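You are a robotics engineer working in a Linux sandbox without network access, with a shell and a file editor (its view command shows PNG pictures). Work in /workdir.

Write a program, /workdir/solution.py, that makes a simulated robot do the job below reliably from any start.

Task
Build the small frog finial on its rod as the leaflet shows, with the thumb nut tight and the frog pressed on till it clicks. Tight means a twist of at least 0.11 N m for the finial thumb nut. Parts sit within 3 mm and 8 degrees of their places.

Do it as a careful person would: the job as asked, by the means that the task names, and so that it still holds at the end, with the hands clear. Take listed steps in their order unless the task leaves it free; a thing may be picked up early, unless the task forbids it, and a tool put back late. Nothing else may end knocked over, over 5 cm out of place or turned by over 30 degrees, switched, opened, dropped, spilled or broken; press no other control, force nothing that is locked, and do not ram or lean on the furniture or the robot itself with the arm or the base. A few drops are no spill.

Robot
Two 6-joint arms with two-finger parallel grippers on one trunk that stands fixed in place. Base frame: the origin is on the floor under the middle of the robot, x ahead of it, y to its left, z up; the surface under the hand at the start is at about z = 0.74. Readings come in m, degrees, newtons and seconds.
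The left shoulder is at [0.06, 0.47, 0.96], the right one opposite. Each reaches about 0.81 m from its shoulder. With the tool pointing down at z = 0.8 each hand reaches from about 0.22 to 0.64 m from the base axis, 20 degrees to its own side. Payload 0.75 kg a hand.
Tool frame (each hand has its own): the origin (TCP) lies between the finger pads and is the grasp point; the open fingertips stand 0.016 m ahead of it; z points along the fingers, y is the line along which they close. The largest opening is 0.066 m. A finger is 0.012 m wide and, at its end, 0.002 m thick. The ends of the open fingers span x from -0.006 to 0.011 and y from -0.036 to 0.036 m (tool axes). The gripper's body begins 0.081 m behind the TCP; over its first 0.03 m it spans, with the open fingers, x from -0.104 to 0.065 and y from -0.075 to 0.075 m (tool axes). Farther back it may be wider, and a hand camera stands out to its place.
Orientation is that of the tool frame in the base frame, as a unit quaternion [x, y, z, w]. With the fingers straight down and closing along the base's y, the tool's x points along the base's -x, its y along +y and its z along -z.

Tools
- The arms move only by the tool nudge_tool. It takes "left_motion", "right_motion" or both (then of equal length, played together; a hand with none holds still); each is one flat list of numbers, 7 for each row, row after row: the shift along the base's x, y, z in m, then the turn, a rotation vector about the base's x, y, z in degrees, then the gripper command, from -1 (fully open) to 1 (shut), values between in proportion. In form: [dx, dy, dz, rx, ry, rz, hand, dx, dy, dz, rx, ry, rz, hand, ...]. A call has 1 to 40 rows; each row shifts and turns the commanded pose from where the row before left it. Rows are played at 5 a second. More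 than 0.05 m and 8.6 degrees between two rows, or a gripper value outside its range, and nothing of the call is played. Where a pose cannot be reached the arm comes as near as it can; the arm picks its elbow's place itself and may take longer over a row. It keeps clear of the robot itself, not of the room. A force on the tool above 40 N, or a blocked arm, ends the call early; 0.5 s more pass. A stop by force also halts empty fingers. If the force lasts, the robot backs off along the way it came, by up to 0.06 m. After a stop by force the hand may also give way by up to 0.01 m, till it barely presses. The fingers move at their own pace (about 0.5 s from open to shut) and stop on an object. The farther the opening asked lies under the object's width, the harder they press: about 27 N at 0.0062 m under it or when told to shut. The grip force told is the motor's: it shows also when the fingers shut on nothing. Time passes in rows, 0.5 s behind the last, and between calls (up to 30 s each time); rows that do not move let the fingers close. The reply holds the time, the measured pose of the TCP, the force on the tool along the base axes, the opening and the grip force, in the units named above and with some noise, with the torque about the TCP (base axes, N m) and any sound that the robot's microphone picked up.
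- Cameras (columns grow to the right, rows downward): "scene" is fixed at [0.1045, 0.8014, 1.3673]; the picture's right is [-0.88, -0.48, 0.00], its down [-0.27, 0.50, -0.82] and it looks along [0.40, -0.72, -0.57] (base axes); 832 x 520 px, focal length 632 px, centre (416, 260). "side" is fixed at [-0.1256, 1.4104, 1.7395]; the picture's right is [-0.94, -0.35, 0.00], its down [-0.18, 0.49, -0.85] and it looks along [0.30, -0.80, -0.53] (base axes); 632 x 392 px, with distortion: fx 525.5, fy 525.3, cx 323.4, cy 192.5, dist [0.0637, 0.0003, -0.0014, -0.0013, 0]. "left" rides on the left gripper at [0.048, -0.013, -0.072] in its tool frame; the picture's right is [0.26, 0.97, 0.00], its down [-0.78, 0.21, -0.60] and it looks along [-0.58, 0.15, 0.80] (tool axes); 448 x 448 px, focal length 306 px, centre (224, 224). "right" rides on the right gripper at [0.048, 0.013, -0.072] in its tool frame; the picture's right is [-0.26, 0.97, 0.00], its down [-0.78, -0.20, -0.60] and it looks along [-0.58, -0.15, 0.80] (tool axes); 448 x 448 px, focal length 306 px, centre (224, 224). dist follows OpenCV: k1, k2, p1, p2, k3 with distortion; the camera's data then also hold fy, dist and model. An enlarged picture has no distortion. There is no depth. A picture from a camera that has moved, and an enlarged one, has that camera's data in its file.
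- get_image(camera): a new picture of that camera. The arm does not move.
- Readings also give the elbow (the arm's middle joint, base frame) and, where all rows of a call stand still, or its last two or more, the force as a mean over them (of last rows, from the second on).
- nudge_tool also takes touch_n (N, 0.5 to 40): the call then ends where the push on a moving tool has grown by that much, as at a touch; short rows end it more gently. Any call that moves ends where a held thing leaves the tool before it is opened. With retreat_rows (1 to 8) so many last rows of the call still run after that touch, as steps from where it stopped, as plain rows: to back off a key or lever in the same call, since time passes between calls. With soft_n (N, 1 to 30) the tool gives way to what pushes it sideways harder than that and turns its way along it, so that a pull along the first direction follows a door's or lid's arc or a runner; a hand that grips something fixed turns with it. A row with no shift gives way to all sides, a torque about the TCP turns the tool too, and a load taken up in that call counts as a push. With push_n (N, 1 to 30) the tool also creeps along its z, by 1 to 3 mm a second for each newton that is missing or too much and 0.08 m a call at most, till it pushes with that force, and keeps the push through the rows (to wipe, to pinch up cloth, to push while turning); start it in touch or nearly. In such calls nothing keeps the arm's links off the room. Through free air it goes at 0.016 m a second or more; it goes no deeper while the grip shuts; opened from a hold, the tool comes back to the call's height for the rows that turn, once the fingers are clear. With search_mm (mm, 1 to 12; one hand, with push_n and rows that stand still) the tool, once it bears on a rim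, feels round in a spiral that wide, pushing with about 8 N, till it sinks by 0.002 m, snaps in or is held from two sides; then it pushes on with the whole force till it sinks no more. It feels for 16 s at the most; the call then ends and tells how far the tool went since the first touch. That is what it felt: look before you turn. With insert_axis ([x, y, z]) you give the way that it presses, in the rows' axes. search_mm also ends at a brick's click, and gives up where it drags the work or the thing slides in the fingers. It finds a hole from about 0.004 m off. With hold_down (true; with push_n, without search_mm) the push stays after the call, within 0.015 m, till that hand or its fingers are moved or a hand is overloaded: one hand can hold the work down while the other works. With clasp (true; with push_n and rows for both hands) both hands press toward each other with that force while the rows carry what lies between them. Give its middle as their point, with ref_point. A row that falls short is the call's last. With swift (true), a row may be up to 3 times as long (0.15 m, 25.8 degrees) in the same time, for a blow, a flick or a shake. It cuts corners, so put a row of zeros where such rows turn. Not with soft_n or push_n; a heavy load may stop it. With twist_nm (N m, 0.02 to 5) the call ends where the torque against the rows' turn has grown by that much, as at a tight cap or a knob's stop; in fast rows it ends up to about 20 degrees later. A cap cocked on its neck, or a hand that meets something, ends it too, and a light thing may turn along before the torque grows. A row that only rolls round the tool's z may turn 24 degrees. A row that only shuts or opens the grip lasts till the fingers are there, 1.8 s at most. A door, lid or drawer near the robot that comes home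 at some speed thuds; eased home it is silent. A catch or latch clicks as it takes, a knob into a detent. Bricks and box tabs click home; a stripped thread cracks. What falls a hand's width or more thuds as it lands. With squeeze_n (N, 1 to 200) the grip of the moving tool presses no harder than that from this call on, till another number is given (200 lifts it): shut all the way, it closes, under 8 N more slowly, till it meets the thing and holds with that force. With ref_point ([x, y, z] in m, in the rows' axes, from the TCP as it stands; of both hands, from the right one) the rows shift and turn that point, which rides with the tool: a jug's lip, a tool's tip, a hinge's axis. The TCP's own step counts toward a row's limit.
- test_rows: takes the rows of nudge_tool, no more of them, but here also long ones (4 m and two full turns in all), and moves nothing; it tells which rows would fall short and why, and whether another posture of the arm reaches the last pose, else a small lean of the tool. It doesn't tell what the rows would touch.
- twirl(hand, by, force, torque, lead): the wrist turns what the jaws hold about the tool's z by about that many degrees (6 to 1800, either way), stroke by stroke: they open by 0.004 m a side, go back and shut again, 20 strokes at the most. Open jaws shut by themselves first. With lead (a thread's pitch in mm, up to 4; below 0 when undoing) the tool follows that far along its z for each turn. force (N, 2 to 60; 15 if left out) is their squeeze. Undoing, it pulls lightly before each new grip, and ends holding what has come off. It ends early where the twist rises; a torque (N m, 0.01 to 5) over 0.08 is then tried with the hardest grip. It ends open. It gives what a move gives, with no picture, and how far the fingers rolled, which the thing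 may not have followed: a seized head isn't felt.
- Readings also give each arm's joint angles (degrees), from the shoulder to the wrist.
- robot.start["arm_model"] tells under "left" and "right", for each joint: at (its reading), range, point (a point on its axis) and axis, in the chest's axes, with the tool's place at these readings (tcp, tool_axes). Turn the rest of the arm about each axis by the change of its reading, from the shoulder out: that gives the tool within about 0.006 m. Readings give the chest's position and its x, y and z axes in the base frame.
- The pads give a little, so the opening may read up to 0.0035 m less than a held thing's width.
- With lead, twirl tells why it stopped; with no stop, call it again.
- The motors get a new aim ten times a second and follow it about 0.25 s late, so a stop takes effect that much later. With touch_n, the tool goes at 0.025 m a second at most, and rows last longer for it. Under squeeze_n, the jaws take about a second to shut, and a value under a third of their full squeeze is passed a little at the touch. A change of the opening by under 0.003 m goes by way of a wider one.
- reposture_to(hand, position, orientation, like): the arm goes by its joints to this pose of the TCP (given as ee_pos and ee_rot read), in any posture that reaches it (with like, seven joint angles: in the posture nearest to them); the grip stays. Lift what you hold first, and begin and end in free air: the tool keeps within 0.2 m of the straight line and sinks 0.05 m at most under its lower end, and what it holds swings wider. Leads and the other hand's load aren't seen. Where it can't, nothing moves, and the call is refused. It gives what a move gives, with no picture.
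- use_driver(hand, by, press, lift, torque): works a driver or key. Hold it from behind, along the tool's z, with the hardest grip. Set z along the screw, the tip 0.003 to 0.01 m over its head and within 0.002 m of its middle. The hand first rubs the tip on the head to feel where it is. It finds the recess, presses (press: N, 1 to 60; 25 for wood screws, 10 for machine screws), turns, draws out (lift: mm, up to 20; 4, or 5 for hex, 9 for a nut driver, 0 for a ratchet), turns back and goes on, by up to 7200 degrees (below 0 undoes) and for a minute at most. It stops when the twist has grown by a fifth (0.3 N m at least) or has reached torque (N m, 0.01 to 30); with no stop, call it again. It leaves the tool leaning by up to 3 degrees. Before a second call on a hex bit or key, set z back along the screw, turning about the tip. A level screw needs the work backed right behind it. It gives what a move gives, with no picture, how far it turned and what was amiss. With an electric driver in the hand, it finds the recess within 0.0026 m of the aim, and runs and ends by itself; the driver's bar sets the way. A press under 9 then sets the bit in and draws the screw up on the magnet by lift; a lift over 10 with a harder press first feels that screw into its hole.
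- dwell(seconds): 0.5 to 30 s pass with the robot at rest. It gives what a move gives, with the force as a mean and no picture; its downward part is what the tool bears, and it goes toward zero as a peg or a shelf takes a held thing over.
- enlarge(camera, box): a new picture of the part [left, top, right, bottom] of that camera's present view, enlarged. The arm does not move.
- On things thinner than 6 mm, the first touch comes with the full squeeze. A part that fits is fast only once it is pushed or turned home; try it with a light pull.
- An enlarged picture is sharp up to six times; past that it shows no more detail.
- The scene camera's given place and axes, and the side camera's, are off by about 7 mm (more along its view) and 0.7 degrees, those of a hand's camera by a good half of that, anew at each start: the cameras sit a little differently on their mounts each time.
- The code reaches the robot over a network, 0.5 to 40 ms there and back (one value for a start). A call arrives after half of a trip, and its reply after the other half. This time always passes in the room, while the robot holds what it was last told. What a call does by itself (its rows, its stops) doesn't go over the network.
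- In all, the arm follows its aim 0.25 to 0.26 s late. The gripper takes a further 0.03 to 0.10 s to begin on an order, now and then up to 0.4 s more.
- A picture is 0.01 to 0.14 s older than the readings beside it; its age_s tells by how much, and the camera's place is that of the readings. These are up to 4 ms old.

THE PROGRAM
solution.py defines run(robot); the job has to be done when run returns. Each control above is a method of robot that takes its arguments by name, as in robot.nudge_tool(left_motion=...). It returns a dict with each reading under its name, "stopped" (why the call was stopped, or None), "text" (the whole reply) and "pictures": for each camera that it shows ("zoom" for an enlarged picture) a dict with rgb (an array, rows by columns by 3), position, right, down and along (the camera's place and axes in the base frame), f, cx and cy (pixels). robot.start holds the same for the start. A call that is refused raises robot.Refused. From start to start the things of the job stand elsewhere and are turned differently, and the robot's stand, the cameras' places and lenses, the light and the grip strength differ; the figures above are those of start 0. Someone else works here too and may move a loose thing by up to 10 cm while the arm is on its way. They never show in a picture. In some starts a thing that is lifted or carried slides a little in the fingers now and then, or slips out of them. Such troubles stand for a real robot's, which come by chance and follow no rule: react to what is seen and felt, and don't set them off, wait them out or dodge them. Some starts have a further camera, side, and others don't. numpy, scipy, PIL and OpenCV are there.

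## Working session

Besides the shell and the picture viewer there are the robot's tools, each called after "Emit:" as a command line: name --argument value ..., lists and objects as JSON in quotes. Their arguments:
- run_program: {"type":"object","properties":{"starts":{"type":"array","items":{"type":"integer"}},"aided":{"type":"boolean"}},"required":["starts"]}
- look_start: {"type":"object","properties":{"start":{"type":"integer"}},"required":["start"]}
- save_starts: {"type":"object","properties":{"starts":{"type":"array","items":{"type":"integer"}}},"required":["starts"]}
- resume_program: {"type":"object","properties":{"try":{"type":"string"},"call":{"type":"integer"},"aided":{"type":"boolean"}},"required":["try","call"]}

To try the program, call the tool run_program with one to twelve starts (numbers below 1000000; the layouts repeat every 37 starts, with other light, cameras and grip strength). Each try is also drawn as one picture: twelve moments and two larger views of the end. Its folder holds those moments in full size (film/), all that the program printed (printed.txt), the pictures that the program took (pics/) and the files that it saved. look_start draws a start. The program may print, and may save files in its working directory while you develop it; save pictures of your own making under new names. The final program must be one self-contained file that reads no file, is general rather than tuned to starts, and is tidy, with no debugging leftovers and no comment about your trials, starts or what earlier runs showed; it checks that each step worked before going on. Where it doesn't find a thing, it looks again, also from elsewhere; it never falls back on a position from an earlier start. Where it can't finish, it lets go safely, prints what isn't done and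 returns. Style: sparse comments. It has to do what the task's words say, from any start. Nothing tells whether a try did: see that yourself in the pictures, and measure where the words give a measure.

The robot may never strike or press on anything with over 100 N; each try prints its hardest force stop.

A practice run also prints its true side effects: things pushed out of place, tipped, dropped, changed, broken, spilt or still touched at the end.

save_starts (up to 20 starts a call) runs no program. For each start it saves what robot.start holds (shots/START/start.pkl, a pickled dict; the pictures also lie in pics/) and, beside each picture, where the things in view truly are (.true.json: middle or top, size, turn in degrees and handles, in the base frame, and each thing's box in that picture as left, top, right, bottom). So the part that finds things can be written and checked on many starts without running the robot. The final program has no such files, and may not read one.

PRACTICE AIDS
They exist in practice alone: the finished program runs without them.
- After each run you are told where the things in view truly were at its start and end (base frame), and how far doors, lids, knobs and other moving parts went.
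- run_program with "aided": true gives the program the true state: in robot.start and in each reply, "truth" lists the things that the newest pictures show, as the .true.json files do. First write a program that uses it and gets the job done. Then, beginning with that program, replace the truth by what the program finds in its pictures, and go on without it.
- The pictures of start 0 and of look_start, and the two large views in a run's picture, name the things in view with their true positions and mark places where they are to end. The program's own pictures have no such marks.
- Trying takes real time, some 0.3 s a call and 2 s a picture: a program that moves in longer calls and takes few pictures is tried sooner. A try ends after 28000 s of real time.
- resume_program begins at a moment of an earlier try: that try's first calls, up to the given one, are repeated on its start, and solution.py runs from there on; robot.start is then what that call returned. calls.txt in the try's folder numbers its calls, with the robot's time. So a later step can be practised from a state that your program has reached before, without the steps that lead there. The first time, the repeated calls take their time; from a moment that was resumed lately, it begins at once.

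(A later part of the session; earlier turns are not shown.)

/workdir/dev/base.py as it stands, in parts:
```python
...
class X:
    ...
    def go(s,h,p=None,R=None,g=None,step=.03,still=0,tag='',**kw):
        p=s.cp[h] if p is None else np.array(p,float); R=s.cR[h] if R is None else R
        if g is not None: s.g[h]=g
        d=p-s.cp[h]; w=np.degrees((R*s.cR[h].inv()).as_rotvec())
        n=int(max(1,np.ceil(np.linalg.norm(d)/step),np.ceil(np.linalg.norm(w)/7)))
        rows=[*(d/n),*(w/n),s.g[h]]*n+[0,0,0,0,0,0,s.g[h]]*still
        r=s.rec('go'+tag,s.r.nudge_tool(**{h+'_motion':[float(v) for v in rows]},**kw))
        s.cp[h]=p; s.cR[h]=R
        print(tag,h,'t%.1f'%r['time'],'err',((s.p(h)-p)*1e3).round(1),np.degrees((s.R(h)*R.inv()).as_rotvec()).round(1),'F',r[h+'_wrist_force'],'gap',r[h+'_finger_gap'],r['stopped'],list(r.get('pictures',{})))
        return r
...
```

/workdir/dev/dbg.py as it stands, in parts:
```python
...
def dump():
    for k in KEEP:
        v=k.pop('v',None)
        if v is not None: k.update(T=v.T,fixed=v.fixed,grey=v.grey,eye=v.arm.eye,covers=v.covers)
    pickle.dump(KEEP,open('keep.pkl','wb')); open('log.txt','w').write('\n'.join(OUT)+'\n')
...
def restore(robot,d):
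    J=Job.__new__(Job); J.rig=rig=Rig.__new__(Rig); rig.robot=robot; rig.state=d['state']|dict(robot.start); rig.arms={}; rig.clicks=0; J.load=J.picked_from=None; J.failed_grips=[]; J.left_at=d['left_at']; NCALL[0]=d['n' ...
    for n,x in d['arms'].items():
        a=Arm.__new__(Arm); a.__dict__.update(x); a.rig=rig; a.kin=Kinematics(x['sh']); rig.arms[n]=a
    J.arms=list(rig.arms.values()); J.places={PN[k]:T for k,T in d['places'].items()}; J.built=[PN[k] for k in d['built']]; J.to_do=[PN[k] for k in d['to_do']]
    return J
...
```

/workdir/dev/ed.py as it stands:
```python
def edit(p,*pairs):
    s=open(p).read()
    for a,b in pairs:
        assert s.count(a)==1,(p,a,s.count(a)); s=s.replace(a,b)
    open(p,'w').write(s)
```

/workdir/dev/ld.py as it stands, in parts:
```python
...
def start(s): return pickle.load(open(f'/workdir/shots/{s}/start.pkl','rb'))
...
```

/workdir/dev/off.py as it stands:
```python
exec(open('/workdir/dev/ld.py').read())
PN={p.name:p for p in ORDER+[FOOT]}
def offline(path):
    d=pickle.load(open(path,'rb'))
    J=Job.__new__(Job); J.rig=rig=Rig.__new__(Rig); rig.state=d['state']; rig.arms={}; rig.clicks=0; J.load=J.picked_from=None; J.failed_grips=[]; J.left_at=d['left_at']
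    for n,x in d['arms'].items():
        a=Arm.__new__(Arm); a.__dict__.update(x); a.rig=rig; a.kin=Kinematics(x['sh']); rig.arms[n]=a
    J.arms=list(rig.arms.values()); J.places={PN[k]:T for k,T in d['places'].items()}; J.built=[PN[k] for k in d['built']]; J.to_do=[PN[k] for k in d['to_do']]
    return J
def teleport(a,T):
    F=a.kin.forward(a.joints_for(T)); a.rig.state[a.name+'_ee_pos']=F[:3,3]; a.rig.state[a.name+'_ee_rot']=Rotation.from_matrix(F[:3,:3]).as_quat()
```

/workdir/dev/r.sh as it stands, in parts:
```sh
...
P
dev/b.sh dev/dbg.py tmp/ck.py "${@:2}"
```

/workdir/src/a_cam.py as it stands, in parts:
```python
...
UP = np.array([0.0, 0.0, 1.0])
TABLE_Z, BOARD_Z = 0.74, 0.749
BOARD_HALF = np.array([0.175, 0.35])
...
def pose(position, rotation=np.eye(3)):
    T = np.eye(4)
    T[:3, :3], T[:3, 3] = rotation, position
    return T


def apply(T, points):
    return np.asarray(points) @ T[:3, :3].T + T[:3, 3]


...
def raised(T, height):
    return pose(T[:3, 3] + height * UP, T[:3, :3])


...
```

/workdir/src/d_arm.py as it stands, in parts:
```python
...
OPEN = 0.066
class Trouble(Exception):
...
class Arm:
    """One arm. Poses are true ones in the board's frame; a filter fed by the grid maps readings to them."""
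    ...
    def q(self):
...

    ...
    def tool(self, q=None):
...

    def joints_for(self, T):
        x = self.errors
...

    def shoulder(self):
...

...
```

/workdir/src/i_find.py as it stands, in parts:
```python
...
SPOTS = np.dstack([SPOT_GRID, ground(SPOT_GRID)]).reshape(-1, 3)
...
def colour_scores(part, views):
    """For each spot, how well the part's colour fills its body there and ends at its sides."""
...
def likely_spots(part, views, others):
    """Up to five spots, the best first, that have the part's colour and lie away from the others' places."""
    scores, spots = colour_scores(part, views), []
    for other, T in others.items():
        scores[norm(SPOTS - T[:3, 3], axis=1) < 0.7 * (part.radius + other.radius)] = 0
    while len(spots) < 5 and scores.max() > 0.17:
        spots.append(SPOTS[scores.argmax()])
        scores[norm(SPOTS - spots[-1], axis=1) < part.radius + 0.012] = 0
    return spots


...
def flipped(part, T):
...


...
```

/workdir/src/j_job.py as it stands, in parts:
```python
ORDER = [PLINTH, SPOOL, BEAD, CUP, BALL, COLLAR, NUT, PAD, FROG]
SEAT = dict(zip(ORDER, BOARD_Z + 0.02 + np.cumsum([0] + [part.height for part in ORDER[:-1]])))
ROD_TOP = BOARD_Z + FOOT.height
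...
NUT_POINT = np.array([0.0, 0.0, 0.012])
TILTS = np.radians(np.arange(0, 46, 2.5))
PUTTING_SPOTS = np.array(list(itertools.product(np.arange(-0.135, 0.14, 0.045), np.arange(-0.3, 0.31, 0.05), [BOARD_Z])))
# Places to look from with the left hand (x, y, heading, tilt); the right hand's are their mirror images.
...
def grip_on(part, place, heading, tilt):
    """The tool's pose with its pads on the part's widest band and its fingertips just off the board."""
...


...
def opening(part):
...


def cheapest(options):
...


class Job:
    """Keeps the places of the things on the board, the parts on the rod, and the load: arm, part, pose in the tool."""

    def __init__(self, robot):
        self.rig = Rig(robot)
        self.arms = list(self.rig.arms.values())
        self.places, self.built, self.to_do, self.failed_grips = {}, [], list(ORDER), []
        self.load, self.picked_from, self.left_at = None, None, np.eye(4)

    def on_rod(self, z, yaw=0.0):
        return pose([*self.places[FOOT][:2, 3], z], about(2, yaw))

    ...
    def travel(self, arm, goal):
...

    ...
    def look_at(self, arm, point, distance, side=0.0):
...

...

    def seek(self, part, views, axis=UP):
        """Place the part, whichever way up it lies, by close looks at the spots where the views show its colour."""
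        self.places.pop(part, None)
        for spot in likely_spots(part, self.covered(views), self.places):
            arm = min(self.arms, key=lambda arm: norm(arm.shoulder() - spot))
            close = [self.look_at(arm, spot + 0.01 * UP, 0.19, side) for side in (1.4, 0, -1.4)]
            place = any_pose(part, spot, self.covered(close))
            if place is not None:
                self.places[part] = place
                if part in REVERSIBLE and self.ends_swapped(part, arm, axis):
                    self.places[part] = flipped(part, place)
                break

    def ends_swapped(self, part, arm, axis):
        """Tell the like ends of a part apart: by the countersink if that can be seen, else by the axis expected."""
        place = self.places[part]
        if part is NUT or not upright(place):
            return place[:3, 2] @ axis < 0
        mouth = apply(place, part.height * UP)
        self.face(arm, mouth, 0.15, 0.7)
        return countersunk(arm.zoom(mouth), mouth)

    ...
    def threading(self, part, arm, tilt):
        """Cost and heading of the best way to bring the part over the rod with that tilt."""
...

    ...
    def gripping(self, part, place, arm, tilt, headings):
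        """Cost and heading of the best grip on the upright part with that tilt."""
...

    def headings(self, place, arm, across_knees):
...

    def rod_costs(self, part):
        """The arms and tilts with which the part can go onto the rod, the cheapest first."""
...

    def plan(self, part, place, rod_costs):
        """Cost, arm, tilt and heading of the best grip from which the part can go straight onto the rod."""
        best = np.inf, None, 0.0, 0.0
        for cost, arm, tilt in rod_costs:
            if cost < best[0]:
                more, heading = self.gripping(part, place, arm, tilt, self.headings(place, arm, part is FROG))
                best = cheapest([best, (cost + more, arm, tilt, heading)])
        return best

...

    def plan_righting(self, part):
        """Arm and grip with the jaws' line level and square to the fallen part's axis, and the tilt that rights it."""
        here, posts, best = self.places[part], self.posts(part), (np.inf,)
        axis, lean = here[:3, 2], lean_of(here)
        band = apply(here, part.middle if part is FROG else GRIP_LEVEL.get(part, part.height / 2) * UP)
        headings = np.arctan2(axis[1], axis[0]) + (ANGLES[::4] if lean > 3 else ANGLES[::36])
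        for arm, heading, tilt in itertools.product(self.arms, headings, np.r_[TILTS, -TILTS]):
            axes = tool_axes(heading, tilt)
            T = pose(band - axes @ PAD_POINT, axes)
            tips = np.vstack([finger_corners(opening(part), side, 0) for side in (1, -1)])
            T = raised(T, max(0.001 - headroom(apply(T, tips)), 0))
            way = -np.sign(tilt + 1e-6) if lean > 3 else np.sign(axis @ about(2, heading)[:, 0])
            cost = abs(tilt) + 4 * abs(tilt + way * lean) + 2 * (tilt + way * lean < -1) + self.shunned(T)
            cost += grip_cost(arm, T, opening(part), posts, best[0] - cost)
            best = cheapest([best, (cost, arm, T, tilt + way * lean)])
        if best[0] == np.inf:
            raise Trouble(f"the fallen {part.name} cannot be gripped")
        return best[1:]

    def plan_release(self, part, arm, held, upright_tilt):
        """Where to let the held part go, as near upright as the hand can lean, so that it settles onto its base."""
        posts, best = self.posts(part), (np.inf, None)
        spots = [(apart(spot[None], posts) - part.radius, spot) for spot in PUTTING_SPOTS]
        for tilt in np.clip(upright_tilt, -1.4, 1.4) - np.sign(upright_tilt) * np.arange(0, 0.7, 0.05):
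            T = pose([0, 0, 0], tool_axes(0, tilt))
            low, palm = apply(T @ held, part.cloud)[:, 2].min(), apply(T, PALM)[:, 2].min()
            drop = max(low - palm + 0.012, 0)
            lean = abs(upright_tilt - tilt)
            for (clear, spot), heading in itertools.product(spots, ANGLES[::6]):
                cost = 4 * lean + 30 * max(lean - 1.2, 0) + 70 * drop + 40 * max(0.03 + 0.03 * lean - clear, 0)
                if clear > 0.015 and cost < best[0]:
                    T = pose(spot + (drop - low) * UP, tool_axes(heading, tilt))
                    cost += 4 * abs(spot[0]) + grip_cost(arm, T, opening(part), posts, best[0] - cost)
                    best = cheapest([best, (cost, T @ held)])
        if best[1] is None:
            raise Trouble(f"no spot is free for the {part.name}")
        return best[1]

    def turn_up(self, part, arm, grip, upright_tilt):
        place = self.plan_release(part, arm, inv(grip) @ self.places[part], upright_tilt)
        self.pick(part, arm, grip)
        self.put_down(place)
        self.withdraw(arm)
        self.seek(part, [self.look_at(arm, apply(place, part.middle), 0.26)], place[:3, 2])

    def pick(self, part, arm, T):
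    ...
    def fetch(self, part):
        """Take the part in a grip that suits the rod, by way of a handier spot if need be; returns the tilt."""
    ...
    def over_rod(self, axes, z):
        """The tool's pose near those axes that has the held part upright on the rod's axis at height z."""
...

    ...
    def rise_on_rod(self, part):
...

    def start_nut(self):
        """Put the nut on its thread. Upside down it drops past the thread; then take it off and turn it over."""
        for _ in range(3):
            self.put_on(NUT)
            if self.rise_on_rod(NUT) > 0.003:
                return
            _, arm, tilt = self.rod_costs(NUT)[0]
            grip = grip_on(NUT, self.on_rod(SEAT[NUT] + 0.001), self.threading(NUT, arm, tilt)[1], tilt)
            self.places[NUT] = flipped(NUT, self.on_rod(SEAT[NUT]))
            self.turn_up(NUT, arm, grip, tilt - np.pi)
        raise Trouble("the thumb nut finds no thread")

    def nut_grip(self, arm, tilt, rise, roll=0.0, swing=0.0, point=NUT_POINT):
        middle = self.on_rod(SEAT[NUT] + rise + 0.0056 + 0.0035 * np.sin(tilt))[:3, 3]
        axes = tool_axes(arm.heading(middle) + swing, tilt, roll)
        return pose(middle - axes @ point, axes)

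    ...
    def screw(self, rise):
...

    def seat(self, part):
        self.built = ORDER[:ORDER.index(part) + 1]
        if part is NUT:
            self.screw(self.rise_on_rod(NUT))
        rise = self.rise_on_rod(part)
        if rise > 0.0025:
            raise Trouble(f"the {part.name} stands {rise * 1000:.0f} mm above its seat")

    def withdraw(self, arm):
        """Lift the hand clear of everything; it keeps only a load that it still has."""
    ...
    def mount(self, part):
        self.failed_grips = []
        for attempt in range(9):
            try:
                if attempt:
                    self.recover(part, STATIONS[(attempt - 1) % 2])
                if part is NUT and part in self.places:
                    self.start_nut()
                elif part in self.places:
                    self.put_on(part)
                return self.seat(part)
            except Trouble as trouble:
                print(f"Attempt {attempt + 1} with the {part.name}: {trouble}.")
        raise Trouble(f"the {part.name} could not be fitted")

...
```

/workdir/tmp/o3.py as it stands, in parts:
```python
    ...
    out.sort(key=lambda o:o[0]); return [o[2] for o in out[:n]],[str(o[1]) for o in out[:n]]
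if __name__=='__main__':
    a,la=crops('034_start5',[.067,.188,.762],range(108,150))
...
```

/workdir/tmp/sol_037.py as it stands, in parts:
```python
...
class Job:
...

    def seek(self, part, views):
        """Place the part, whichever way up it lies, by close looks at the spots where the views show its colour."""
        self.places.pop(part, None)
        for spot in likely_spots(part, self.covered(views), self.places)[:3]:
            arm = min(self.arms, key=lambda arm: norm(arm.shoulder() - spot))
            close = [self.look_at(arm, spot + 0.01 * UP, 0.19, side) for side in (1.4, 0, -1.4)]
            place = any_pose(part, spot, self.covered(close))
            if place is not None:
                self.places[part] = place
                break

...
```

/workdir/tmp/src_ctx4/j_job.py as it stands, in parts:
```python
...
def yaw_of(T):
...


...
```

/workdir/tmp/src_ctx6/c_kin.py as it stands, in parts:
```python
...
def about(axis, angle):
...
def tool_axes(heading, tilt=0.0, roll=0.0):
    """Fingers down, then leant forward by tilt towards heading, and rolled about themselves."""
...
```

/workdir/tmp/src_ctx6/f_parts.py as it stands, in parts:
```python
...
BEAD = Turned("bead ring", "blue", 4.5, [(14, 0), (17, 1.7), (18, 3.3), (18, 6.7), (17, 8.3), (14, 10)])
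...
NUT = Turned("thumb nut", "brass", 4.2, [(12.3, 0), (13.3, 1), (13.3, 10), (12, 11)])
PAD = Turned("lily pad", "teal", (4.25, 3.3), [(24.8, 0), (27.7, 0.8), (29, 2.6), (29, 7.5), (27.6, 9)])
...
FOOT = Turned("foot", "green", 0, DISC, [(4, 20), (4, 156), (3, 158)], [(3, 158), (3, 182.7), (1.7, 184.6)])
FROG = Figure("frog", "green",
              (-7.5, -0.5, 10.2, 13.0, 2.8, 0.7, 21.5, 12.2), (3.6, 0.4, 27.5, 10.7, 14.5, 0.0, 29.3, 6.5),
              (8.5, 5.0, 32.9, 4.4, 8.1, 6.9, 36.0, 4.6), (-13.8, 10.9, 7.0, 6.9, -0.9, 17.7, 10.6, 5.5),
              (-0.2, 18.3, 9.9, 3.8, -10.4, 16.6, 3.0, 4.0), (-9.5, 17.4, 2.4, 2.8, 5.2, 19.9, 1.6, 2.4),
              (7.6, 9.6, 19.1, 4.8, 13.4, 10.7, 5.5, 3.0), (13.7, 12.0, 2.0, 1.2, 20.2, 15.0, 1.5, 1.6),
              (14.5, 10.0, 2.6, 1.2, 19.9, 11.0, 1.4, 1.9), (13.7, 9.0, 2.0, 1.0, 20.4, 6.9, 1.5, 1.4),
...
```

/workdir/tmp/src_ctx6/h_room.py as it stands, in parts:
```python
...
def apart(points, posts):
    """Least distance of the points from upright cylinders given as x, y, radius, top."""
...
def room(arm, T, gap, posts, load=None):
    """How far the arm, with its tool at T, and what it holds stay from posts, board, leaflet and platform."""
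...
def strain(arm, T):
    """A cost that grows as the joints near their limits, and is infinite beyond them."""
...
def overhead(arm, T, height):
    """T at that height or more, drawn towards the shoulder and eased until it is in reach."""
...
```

View /workdir/tmp/a.png

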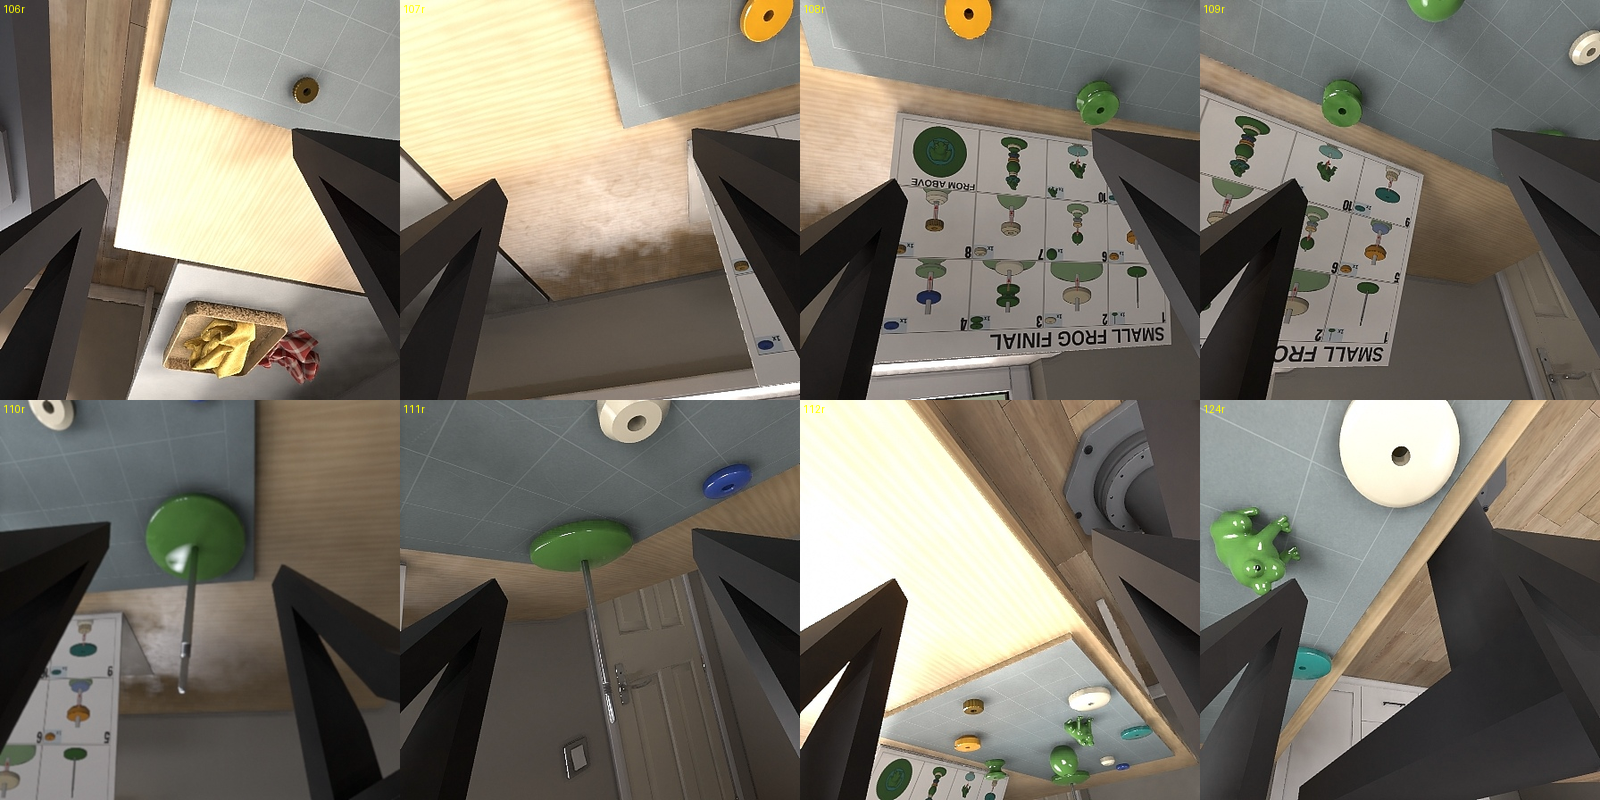

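```bash
cd /workdir && cat > tmp/l1.py <<'E'
exec(open('dev/off.py').read())
L=[];E=[]
for f in sorted(glob.glob('runs/03[347]*/mount_disc.pkl')+glob.glob('runs/044*/mount_disc.pkl')):
    s=int(f.split('start')[1].split('/')[0])%37
    if s in [l[0] for l in L]: continue
    J=offline(f); P=J.places
    gaps=[norm(P[a][:2,3]-P[b][:2,3])-a.radius-b.radius for a,b in itertools.combinations(P,2)]
    edge=[(BOARD_HALF-abs(P[a][:2,3]))-a.radius for a in P]
    L.append((s,f)); print(s,'foot',P[FOOT][:2,3]*1e3,'gaps',np.sort(gaps)[:3]*1e3,'edge',np.min(edge,0)*1e3,'sh',J.arms[0].shoulder()[:2]*1e3)
pickle.dump(L,open('tmp/lay.pkl','wb'))
E
python3 tmp/l1.py
```

```text
2 foot [-105.51  -57.71] gaps [33.28 33.9  38.26] edge [11.98 38.  ] sh [-450.68  500.19]
3 foot [50.43  0.05] gaps [30.04 31.61 63.25] edge [ -8.61 -12.75] sh [-401.34  518.71]
4 foot [-115.76  -58.87] gaps [39.66 53.43 57.98] edge [-10.63  55.1 ] sh [-407.28  402.09]
6 foot [103.32 283.78] gaps [68.68 78.32 80.82] edge [-0.96 11.42] sh [-411.31  496.43]
0 foot [ 67.24 -32.95] gaps [28.35 40.2  40.27] edge [-2.5   6.05] sh [-413.3   407.64]
1 foot [ 120.38 -104.72] gaps [37.12 76.02 80.03] edge [-9.59  7.36] sh [-414.53  484.64]
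10 foot [-100.47  -36.71] gaps [34.04 34.31 49.57] edge [-2.28 15.13] sh [-348.97  556.13]
11 foot [ 85.29 -13.63] gaps [28.28 32.51 33.86] edge [ 5.36 51.73] sh [-354.51  467.86]
12 foot [60.34 21.17] gaps [31.1  40.63 44.85] edge [-19.2 -10.9] sh [-416.37  505.02]
13 foot [-100.69   -6.72] gaps [27.05 32.4  43.91] edge [-5.74 11.23] sh [-405.85  335.18]
14 foot [106.24 -44.54] gaps [51.28 52.06 84.68] edge [-8.78  7.12] sh [-405.09  553.94]
15 foot [90.39 43.17] gaps [35.55 36.79 55.97] edge [-9.45 29.58] sh [-411.42  444.54]
5 foot [-34.73 -15.86] gaps [27.17 43.73 46.57] edge [-7.56  3.82] sh [-397.01  435.14]
7 foot [92.22 -2.85] gaps [33.3  35.38 44.56] edge [14.41 -7.94] sh [-410.04  404.05]
8 foot [81.34 -3.79] gaps [49.22 69.07 70.34] edge [-2.82  0.88] sh [-404.25  469.22]
9 foot [64.17 -0.87] gaps [29.57 30.44 33.23] edge [11.42 42.27] sh [-342.17  432.85]
16 foot [ -8.65 -34.68] gaps [33.43 36.73 37.45] edge [-14.11  -1.75] sh [-361.87  452.56]
17 foot [94.38 -1.92] gaps [25.03 27.46 36.8 ] edge [ 2.1  37.99] sh [-394.11  574.  ]
18 foot [ 101.27 -159.77] gaps [26.99 30.93 35.75] edge [11.2  -6.62] sh [-351.38  379.4 ]
19 foot [-89.55 -36.74] gaps [20.89 39.2  39.41] edge [-16.3 113.5] sh [-421.53  485.03]
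```

```bash
cd /workdir && cat > tmp/l2.py <<'E'
exec(open('dev/off.py').read())
import time
if len(sys.argv)>3: exec(open(sys.argv[3]).read())
L=pickle.load(open('tmp/lay.pkl','rb'))
def glide(self,T,speed=0,learn=0): teleport(self,T)
Arm.glide=glide; Arm.look=lambda s:None; Job.in_hand=lambda s,v:None
REL=[0]; TIL=[]
def pick(J,part,arm,T):
    J.travel(arm,raised(T,.065)); arm.glide(raised(T,.065)); J.rig.state[arm.name+'_finger_gap']=2*part.radius
    J.load=(arm,part,inv(T)@J.places[part]); J.picked_from=J.places.pop(part)
def put_down(J,place):
    arm,part,held=J.load; T=place@inv(held); J.travel(arm,raised(T,.065)); J.load=None; J.places[part]=place; REL[0]+=1; J.rig.state[arm.name+'_finger_gap']=OPEN
Job.pick=pick; Job.put_down=put_down
def layout(seed):
    rng=np.random.default_rng(seed); J=offline(L[seed%20][1]); P={}
    for p in [FOOT]+ORDER:
        while True:
            h=np.array([.12,.1 if rng.random()<.4 else .29]) if p is FOOT else np.array([.162,.335])
            xy=rng.uniform(-h,h)
            if all(norm(xy-T[:2,3])>p.radius+q.radius+.025 for q,T in P.items()): break
        P[p]=pose([*xy,BOARD_Z],about(2,rng.uniform(0,6.3)))
    J.places=P; return J
if __name__=='__main__':
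  bad=0; t0=time.process_time(); N=range(int(sys.argv[1]),int(sys.argv[2]))
  for seed in N:
    J=layout(seed)
    for part in ORDER:
        try:
            xy=J.places[part][:2,3]*1e3; tilt=J.fetch(part); arm=J.load[0]; TIL.append(np.degrees(tilt))
            axes=tool_axes(J.threading(part,arm,tilt)[1],tilt); J.travel(arm,J.over_rod(axes,ROD_TOP+.022))
        except Trouble as e:
            print(seed,part.name,xy.round(),'foot',(J.places[FOOT][:2,3]*1e3).round(),'sh',(J.arms[0].shoulder()[:2]*1e3).round(),e,flush=True); bad+=1
            J.places.pop(part,None)
        J.load=None; J.built.append(part)
        for a in J.arms: J.rig.state[a.name+'_finger_gap']=OPEN; a.glide(overhead(a,a.tool(),.97))
  print('bad',bad,'of',len(N),'relays/try',REL[0]/len(N),'cpu/try',round((time.process_time()-t0)/len(N),1),'tilt pct',np.percentile(TIL,[50,90,99]))
E
cp src/j_job.py tmp/j_old.py
(timeout 500 python3 tmp/l2.py 0 30 > tmp/l2a.txt & timeout 500 python3 tmp/l2.py 30 60 > tmp/l2b.txt; wait); cat tmp/l2[ab].txt
```

```text
23 plinth disc [ 50. 237.] foot [  34. -215.] sh [-411.  496.] no good grip was found on the plinth disc
bad 1 of 30 relays/try 3.0 cpu/try 10.2 tilt pct [ 7.5 32.5 35. ]
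31 lily pad [160.  52.] foot [-104.  100.] sh [-411.  445.] the lily pad is out of reach
32 frog [158. -46.] foot [ 17. -25.] sh [-397.  435.] the frog is out of reach
40 plinth disc [  -8. -108.] foot [ 46. 256.] sh [-451.  500.] no good grip was found on the plinth disc
40 flared cup [-106. -241.] foot [ 46. 256.] sh [-451.  500.] no good grip was found on the flared cup
44 bead ring [147. -59.] foot [-58. -19.] sh [-413.  408.] the bead ring is out of reach
52 bead ring [128. -18.] foot [18. 11.] sh [-397.  435.] the bead ring is out of reach
bad 6 of 30 relays/try 3.3333333333333335 cpu/try 12.1 tilt pct [ 7.5 27.5 35. ]
```

```bash
cd /workdir && cat > tmp/l3.py <<'E'
import sys; sys.argv=sys.argv[:1]; __name__='x'
exec(open('tmp/l2.py').read())
for seed,part in ((31,PAD),(32,FROG),(44,BEAD),(52,BEAD)):
    J=layout(seed); allp=dict(J.places); here=allp[part]; k=ORDER.index(part)
    def best():
        return min((J.gripping(part,here,a,t,J.headings(here,a,False))[0],a.name,round(np.degrees(t))) for a in J.arms for t in TILTS)
    print(seed,part.name,'dist',[round(norm((a.shoulder()-here[:3,3])[:2]),3) for a in J.arms])
    J.places={part:here,FOOT:pose([0,2,0])}; print('  alone',best())
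    J.places={part:here,FOOT:allp[FOOT]}; print('  foot',best())
    J.built=ORDER[:k]; print('  stack',best())
    J.built=[]; J.places=allp; print('  at start',best())
E
python3 tmp/l3.py
```

```text
31 lily pad dist [np.float64(0.693), np.float64(0.786)]
  alone (np.float64(0.3476115227049518), 'left', 40)
  foot (np.float64(0.3476115227049518), 'left', 40)
  stack (np.float64(0.3476115227049518), 'left', 40)
  at start (inf, 'left', 0)
32 frog dist [np.float64(0.735), np.float64(0.728)]
  alone (inf, 'left', 0)
  foot (inf, 'left', 0)
  stack (inf, 'left', 0)
  at start (inf, 'left', 0)
44 bead ring dist [np.float64(0.73), np.float64(0.73)]
  alone (inf, 'left', 0)
  foot (inf, 'left', 0)
  stack (inf, 'left', 0)
  at start (inf, 'left', 0)
52 bead ring dist [np.float64(0.693), np.float64(0.725)]
  alone (np.float64(0.3762037481816396), 'left', 40)
  foot (np.float64(3.2483957009686772), 'left', 32)
  stack (inf, 'left', 0)
  at start (np.float64(3.2483957009686772), 'left', 32)
```

```bash
cd /workdir && grep -B9 "TROUBLE in pick the thumb nut is not in" runs/045_start196/log.txt | cut -c1-190; python3 - <<'E'
exec(open('dev/ed.py').read())
s=open('src/j_job.py').read()
i=s.index('    def plan(self, part'); j=s.index('    def plan_righting')
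s=s[:i]+'''    def plan(self, part, place, rod_costs, limit=np.inf):
        """Cost, arm, tilt and heading of the best grip from which the part can go straight onto the rod."""
        best = limit, None, 0.0, 0.0
        for cost, arm, tilt in rod_costs:
            if cost < best[0]:
                more, heading = self.gripping(part, place, arm, tilt, self.headings(place, arm, part is FROG))
                best = cheapest([best, (cost + more, arm, tilt, heading)])
        return best

    def plan_relay(self, part, rod_costs):
        """Cost of the grip that it leads to, grip, and new place for moving the part to a handier spot."""
        here, posts, grips, spots = self.places[part], self.posts(part), [], []
        for arm, tilt, across_knees in itertools.product(self.arms, TILTS, {False, part is FROG}):
            cost, heading = self.gripping(part, here, arm, tilt, self.headings(here, arm, across_knees))
            if cost < np.inf:
                grips.append((cost + 3 * tilt - 1.5 * across_knees, arm, tilt, heading))
        if not grips:
            raise Trouble(f"the {part.name} is out of reach")
        for spot in PUTTING_SPOTS:
            clear = apart(spot[None], posts) - part.radius
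            if clear > 0.01:
                giving, afar = reaching(part, spot, grips), norm(spot - rod_costs[0][1].shoulder())
                fixed = 0.5 * giving[0] + 60 * max(0.03 - clear, 0) + 3 * abs(afar - 0.47)
                spots.append((fixed + min(reaching(part, spot, rod_costs[::2])[0], 20 + 30 * afar), fixed, afar, spot, giving))
        best = np.inf, None
        for _, fixed, afar, spot, (_, arm, tilt, heading) in sorted(spots, key=lambda spot: spot[0])[:40]:
            for ahead in arm.heading(spot) + np.array([0, -0.5, 0.5, -1, 1, -1.5, 1.5]):
                place = pose(spot, about(2, yaw_of(here) + ahead - heading))
                cost = fixed + 0.5 * self.gripping(part, place, arm, tilt, [ahead])[0]
                if cost < best[0]:
                    after = self.plan(part, place, rod_costs, min(best[0] - cost, 20 + 30 * afar))[0]
                    if cost + after < best[0] - 0.01:
                        best = cost + after, (after, (arm, grip_on(part, here, heading, tilt)), place)
        if best[1] is None:
            raise Trouble(f"no spot is free for the {part.name}")
        return best[1]

'''+s[j:]
i=s.index('    def start_nut'); j=s.index('    def nut_grip')
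s=s[:i]+'''    def take_off_nut(self):
        _, arm, tilt = self.rod_costs(NUT)[0]
        self.built.remove(NUT)
        self.places[NUT] = self.on_rod(SEAT[NUT])
        heading = self.threading(NUT, arm, tilt)[1]
        self.turn_up(NUT, arm, grip_on(NUT, raised(self.places[NUT], 0.001), heading, tilt), tilt)

'''+s[j:]
open('src/j_job.py','w').write(s)
edit('src/j_job.py',
('TILTS = np.radians(np.arange(0, 46, 2.5))','TILTS = np.radians(np.arange(0, 51, 2.5))'),
('np.arange(-0.135, 0.14, 0.045), np.arange(-0.3, 0.31, 0.05)','np.arange(-0.135, 0.14, 0.0225), np.arange(-0.3, 0.31, 0.025)'),
("spots = [(apart(spot[None], posts) - part.radius, spot) for spot in PUTTING_SPOTS]","spots = [(apart(spot[None], posts) - part.radius, spot) for spot in PUTTING_SPOTS[::3]]"),
('''class Job:''','''def reaching(part, spot, ways):
    """The cheapest of those ways (cost, arm, tilt and more), with the strain of holding the part at that spot."""
    best = np.inf, *ways[0][1:]
    for cost, arm, tilt, *more in ways:
        if cost < best[0] and norm(spot - arm.shoulder()) < 0.63 + 0.2 * tilt:
            cost += strain(arm, grip_on(part, pose(spot), arm.heading(spot), tilt))
            best = cheapest([best, (cost, arm, tilt, *more)])
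    return best


class Job:'''),
('''                if part is NUT and part in self.places:
                    self.start_nut()
                elif part in self.places:
''','''                if part in self.places:
'''),
('''        if part is NUT:
            self.screw(self.rise_on_rod(NUT))
''','''        if part is NUT:
            self.screw(self.rise_on_thread())
'''),
('''    def nut_grip(self''','''    def rise_on_thread(self):
        """The nut's ends look alike, but upside down it drops past the thread; then it is taken off to be turned."""
        rise = self.rise_on_rod(NUT)
        self.nut_threaded |= rise > 0.003
        if not self.nut_threaded:
            self.take_off_nut()
            self.axes[NUT] = -UP
            raise Trouble("the thumb nut is upside down")
        return rise

    def nut_grip(self'''),
('''        self.load, self.picked_from, self.left_at = None, None, np.eye(4)
''','''        self.load, self.picked_from, self.left_at = None, None, np.eye(4)
        self.axes, self.nut_threaded = dict.fromkeys(ORDER, UP), False
'''),
("def seek(self, part, views, axis=UP):","def seek(self, part, views):"),
('''self.ends_swapped(part, arm, axis):
                    self.places[part] = flipped(part, place)
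''','''self.ends_swapped(part, arm):
                    self.places[part] = flipped(part, place)
                self.axes[part] = self.places[part][:3, 2]
'''),
("def ends_swapped(self, part, arm, axis):","def ends_swapped(self, part, arm):"),
("return place[:3, 2] @ axis < 0","return place[:3, 2] @ self.axes[part] < 0"),
('''        self.withdraw(arm)
        self.seek(part, [self.look_at(arm, apply(place, part.middle), 0.26)], place[:3, 2])
''','''        self.axes[part] = place[:3, 2]
        self.withdraw(arm)
        self.seek(part, [self.look_at(arm, apply(place, part.middle), 0.26)])
'''))
edit('src/i_find.py',("scores, spots = colour_scores(part, views), []","scores, spots = colour_scores(part, views) * np.where(SPOTS[:, 2] < BOARD_Z, 0.6, 1), []"))
for f in ('dev/dbg.py','dev/off.py'): edit(f,("J.failed_grips=[];","J.failed_grips=[]; J.axes=dict.fromkeys(ORDER,UP); J.nut_threaded=False;"))
E
(timeout 550 python3 tmp/l2.py 0 30 > tmp/l2a.txt & timeout 550 python3 tmp/l2.py 30 60 > tmp/l2b.txt; wait); cat tmp/l2[ab].txt
```

```text
 392  1096.7   -> seen_on_rod [ 85.2 -13.8 900.5]
 392  1096.7   -> rise_on_rod -0.0005
 392  1096.7 turn_up thumb nut right [ 84.2 -14.9 919.7] -2.6616
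 392  1096.7 plan_release thumb nut right [2.  0.  7.6] -2.6616
 392  1096.7   -> plan_release [  -3.9 -293.2  856.4]
 392  1096.7 pick thumb nut right [ 84.2 -14.9 919.7]
 393  1099.6    fit refit thumb nut [134] 0.67 [-0.6 -0.5  0. ] [ 0. -0.  0.] gap 66.0
 394  1101.7    fit refit thumb nut [135] 0.68 [-0.3  0.   0. ] [ 0. -0.  0.] gap 43.0
 401  1111.0    REPLY nudge_tool stopped in row 7 (right hand): the held thing left the tool; the commanded pose is now the measured one ['stopped in row 7 (right hand): the held thing left 
 402  1111.7 TROUBLE in pick the thumb nut is not in the hand
bad 0 of 30 relays/try 2.933333333333333 cpu/try 9.6 tilt pct [ 7.5 32.5 35. ]
31 lily pad [160.  52.] foot [-104.  100.] sh [-411.  445.] the lily pad is out of reach
32 frog [158. -46.] foot [ 17. -25.] sh [-397.  435.] the frog is out of reach
44 bead ring [147. -59.] foot [-58. -19.] sh [-413.  408.] the bead ring is out of reach
52 bead ring [128. -18.] foot [18. 11.] sh [-397.  435.] the bead ring is out of reach
bad 4 of 30 relays/try 3.3 cpu/try 11.4 tilt pct [ 5.  27.5 35. ]
```

```bash
cd /workdir; cat > tmp/l4.py <<'E'
import sys; sys.argv=sys.argv[:1]; __name__='x'
exec(open('tmp/l2.py').read())
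for seed,part in ((32,FROG),(44,BEAD)):
    J=layout(seed); here=J.places[part]; J.places={part:here,FOOT:pose([0,2,0])}; a=J.arms[1]
    for t in (42.5,45,47.5,50,52.5,55):
        T=grip_on(part,here,a.heading(here[:3,3]),np.radians(t))
        print(part.name,t,'q',np.degrees(a.joints_for(T))[1:3].round(1),np.degrees(a.joints_for(raised(T,.065)))[1:5].round(1),'room',round(room(a,T,opening(part),J.posts(part))*1e3,1))
E
python3 tmp/l4.py; python3 -c "
import pickle
s=pickle.load(open('shots/0/start.pkl','rb')); print(s['arm_model']['left']['range'], s['arm_model']['left']['at'])"
```

```text
frog 42.5 q [70.4 36.2] [63.7 36.9  2.7 37.6] room 21.7
frog 45 q [68.5 41.2] [61.6 42.4  2.7 31.8] room 17.3
frog 47.5 q [67.2 45.3] [60.  46.8  2.7 26.5] room 12.9
frog 50 q [66.2 48.7] [58.8 50.5  2.7 21.4] room 8.4
frog 52.5 q [65.5 51.6] [58.  53.7  2.7 16.6] room 4.0
frog 55 q [65.1 54.1] [57.3 56.5  2.6 11.9] room -0.4
bead ring 42.5 q [71.5 34.4] [64.6 35.6  0.9 36.9] room 19.3
bead ring 45 q [69.5 39.7] [62.4 41.1  0.9 31. ] room 14.9
bead ring 47.5 q [68.1 43.9] [60.8 45.6  1.  25.6] room 10.5
bead ring 50 q [67.1 47.3] [59.6 49.4  1.  20.5] room 6.0
bead ring 52.5 q [66.4 50.3] [58.7 52.6  1.1 15.7] room 1.6
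bead ring 55 q [66.  52.8] [58.1 55.5  1.3 11. ] room -2.9
[[-175.0, 175.0], [-104.0, 70.0], [0.0, 0.0], [2.0, 178.0], [-175.0, 175.0], [-105.0, 126.0], [-175.0, 175.0]] [41.56, 11.77, 0.0, 85.73, -0.05, 83.16, 41.51]
```

```bash
cd /workdir && ls src dev && cat dev/b.sh && wc -l src/*.py && grep -n "LIMITS" src/*.py
```

```text
dev:
b.sh
base.py
common.py
dbg.py
ed.py
kv.py
ld.py
mont.py
off.py
r.sh
rec.py
surv.py

src:
a_cam.py
b_grid.py
c_kin.py
d_arm.py
e_fingers.py
f_parts.py
g_fit.py
h_room.py
i_find.py
j_job.py
#!/bin/bash
# build solution.py from src + optional test script
cd /workdir; cat src/*.py "$@" > solution.py; python3 -m py_compile solution.py
  106 src/a_cam.py
  105 src/b_grid.py
   38 src/c_kin.py
  217 src/d_arm.py
   45 src/e_fingers.py
  136 src/f_parts.py
   63 src/g_fit.py
   87 src/h_room.py
  185 src/i_find.py
  654 src/j_job.py
 1636 total
src/c_kin.py:5:LIMITS = np.radians([[-170, -98, 28, -170, 14, -168], [170, 66, 172, 170, 121, 168]])
src/d_arm.py:138:            goal = self.kin.forward(np.clip(q + self.bias + self.way * PLAY, *(LIMITS + [[-0.09], [0.05]])))
src/d_arm.py:166:        if norm(difference(self.tool(q), T)[3:]) > 0.06 or q[2] < LIMITS[0, 2] - 0.06:
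src/h_room.py:53:    spare = np.minimum(q - LIMITS[0], LIMITS[1] - q)
src/h_room.py:62:        if arm.joints_for(T)[2] > LIMITS[0, 2] + 0.1:
src/h_room.py:65:    return arm.tool(np.clip(arm.joints_for(T), *LIMITS))
src/h_room.py:80:            if np.all((np.array(path) > LIMITS[0] - 0.1) & (np.array(path) < LIMITS[1] + 0.03)):
```

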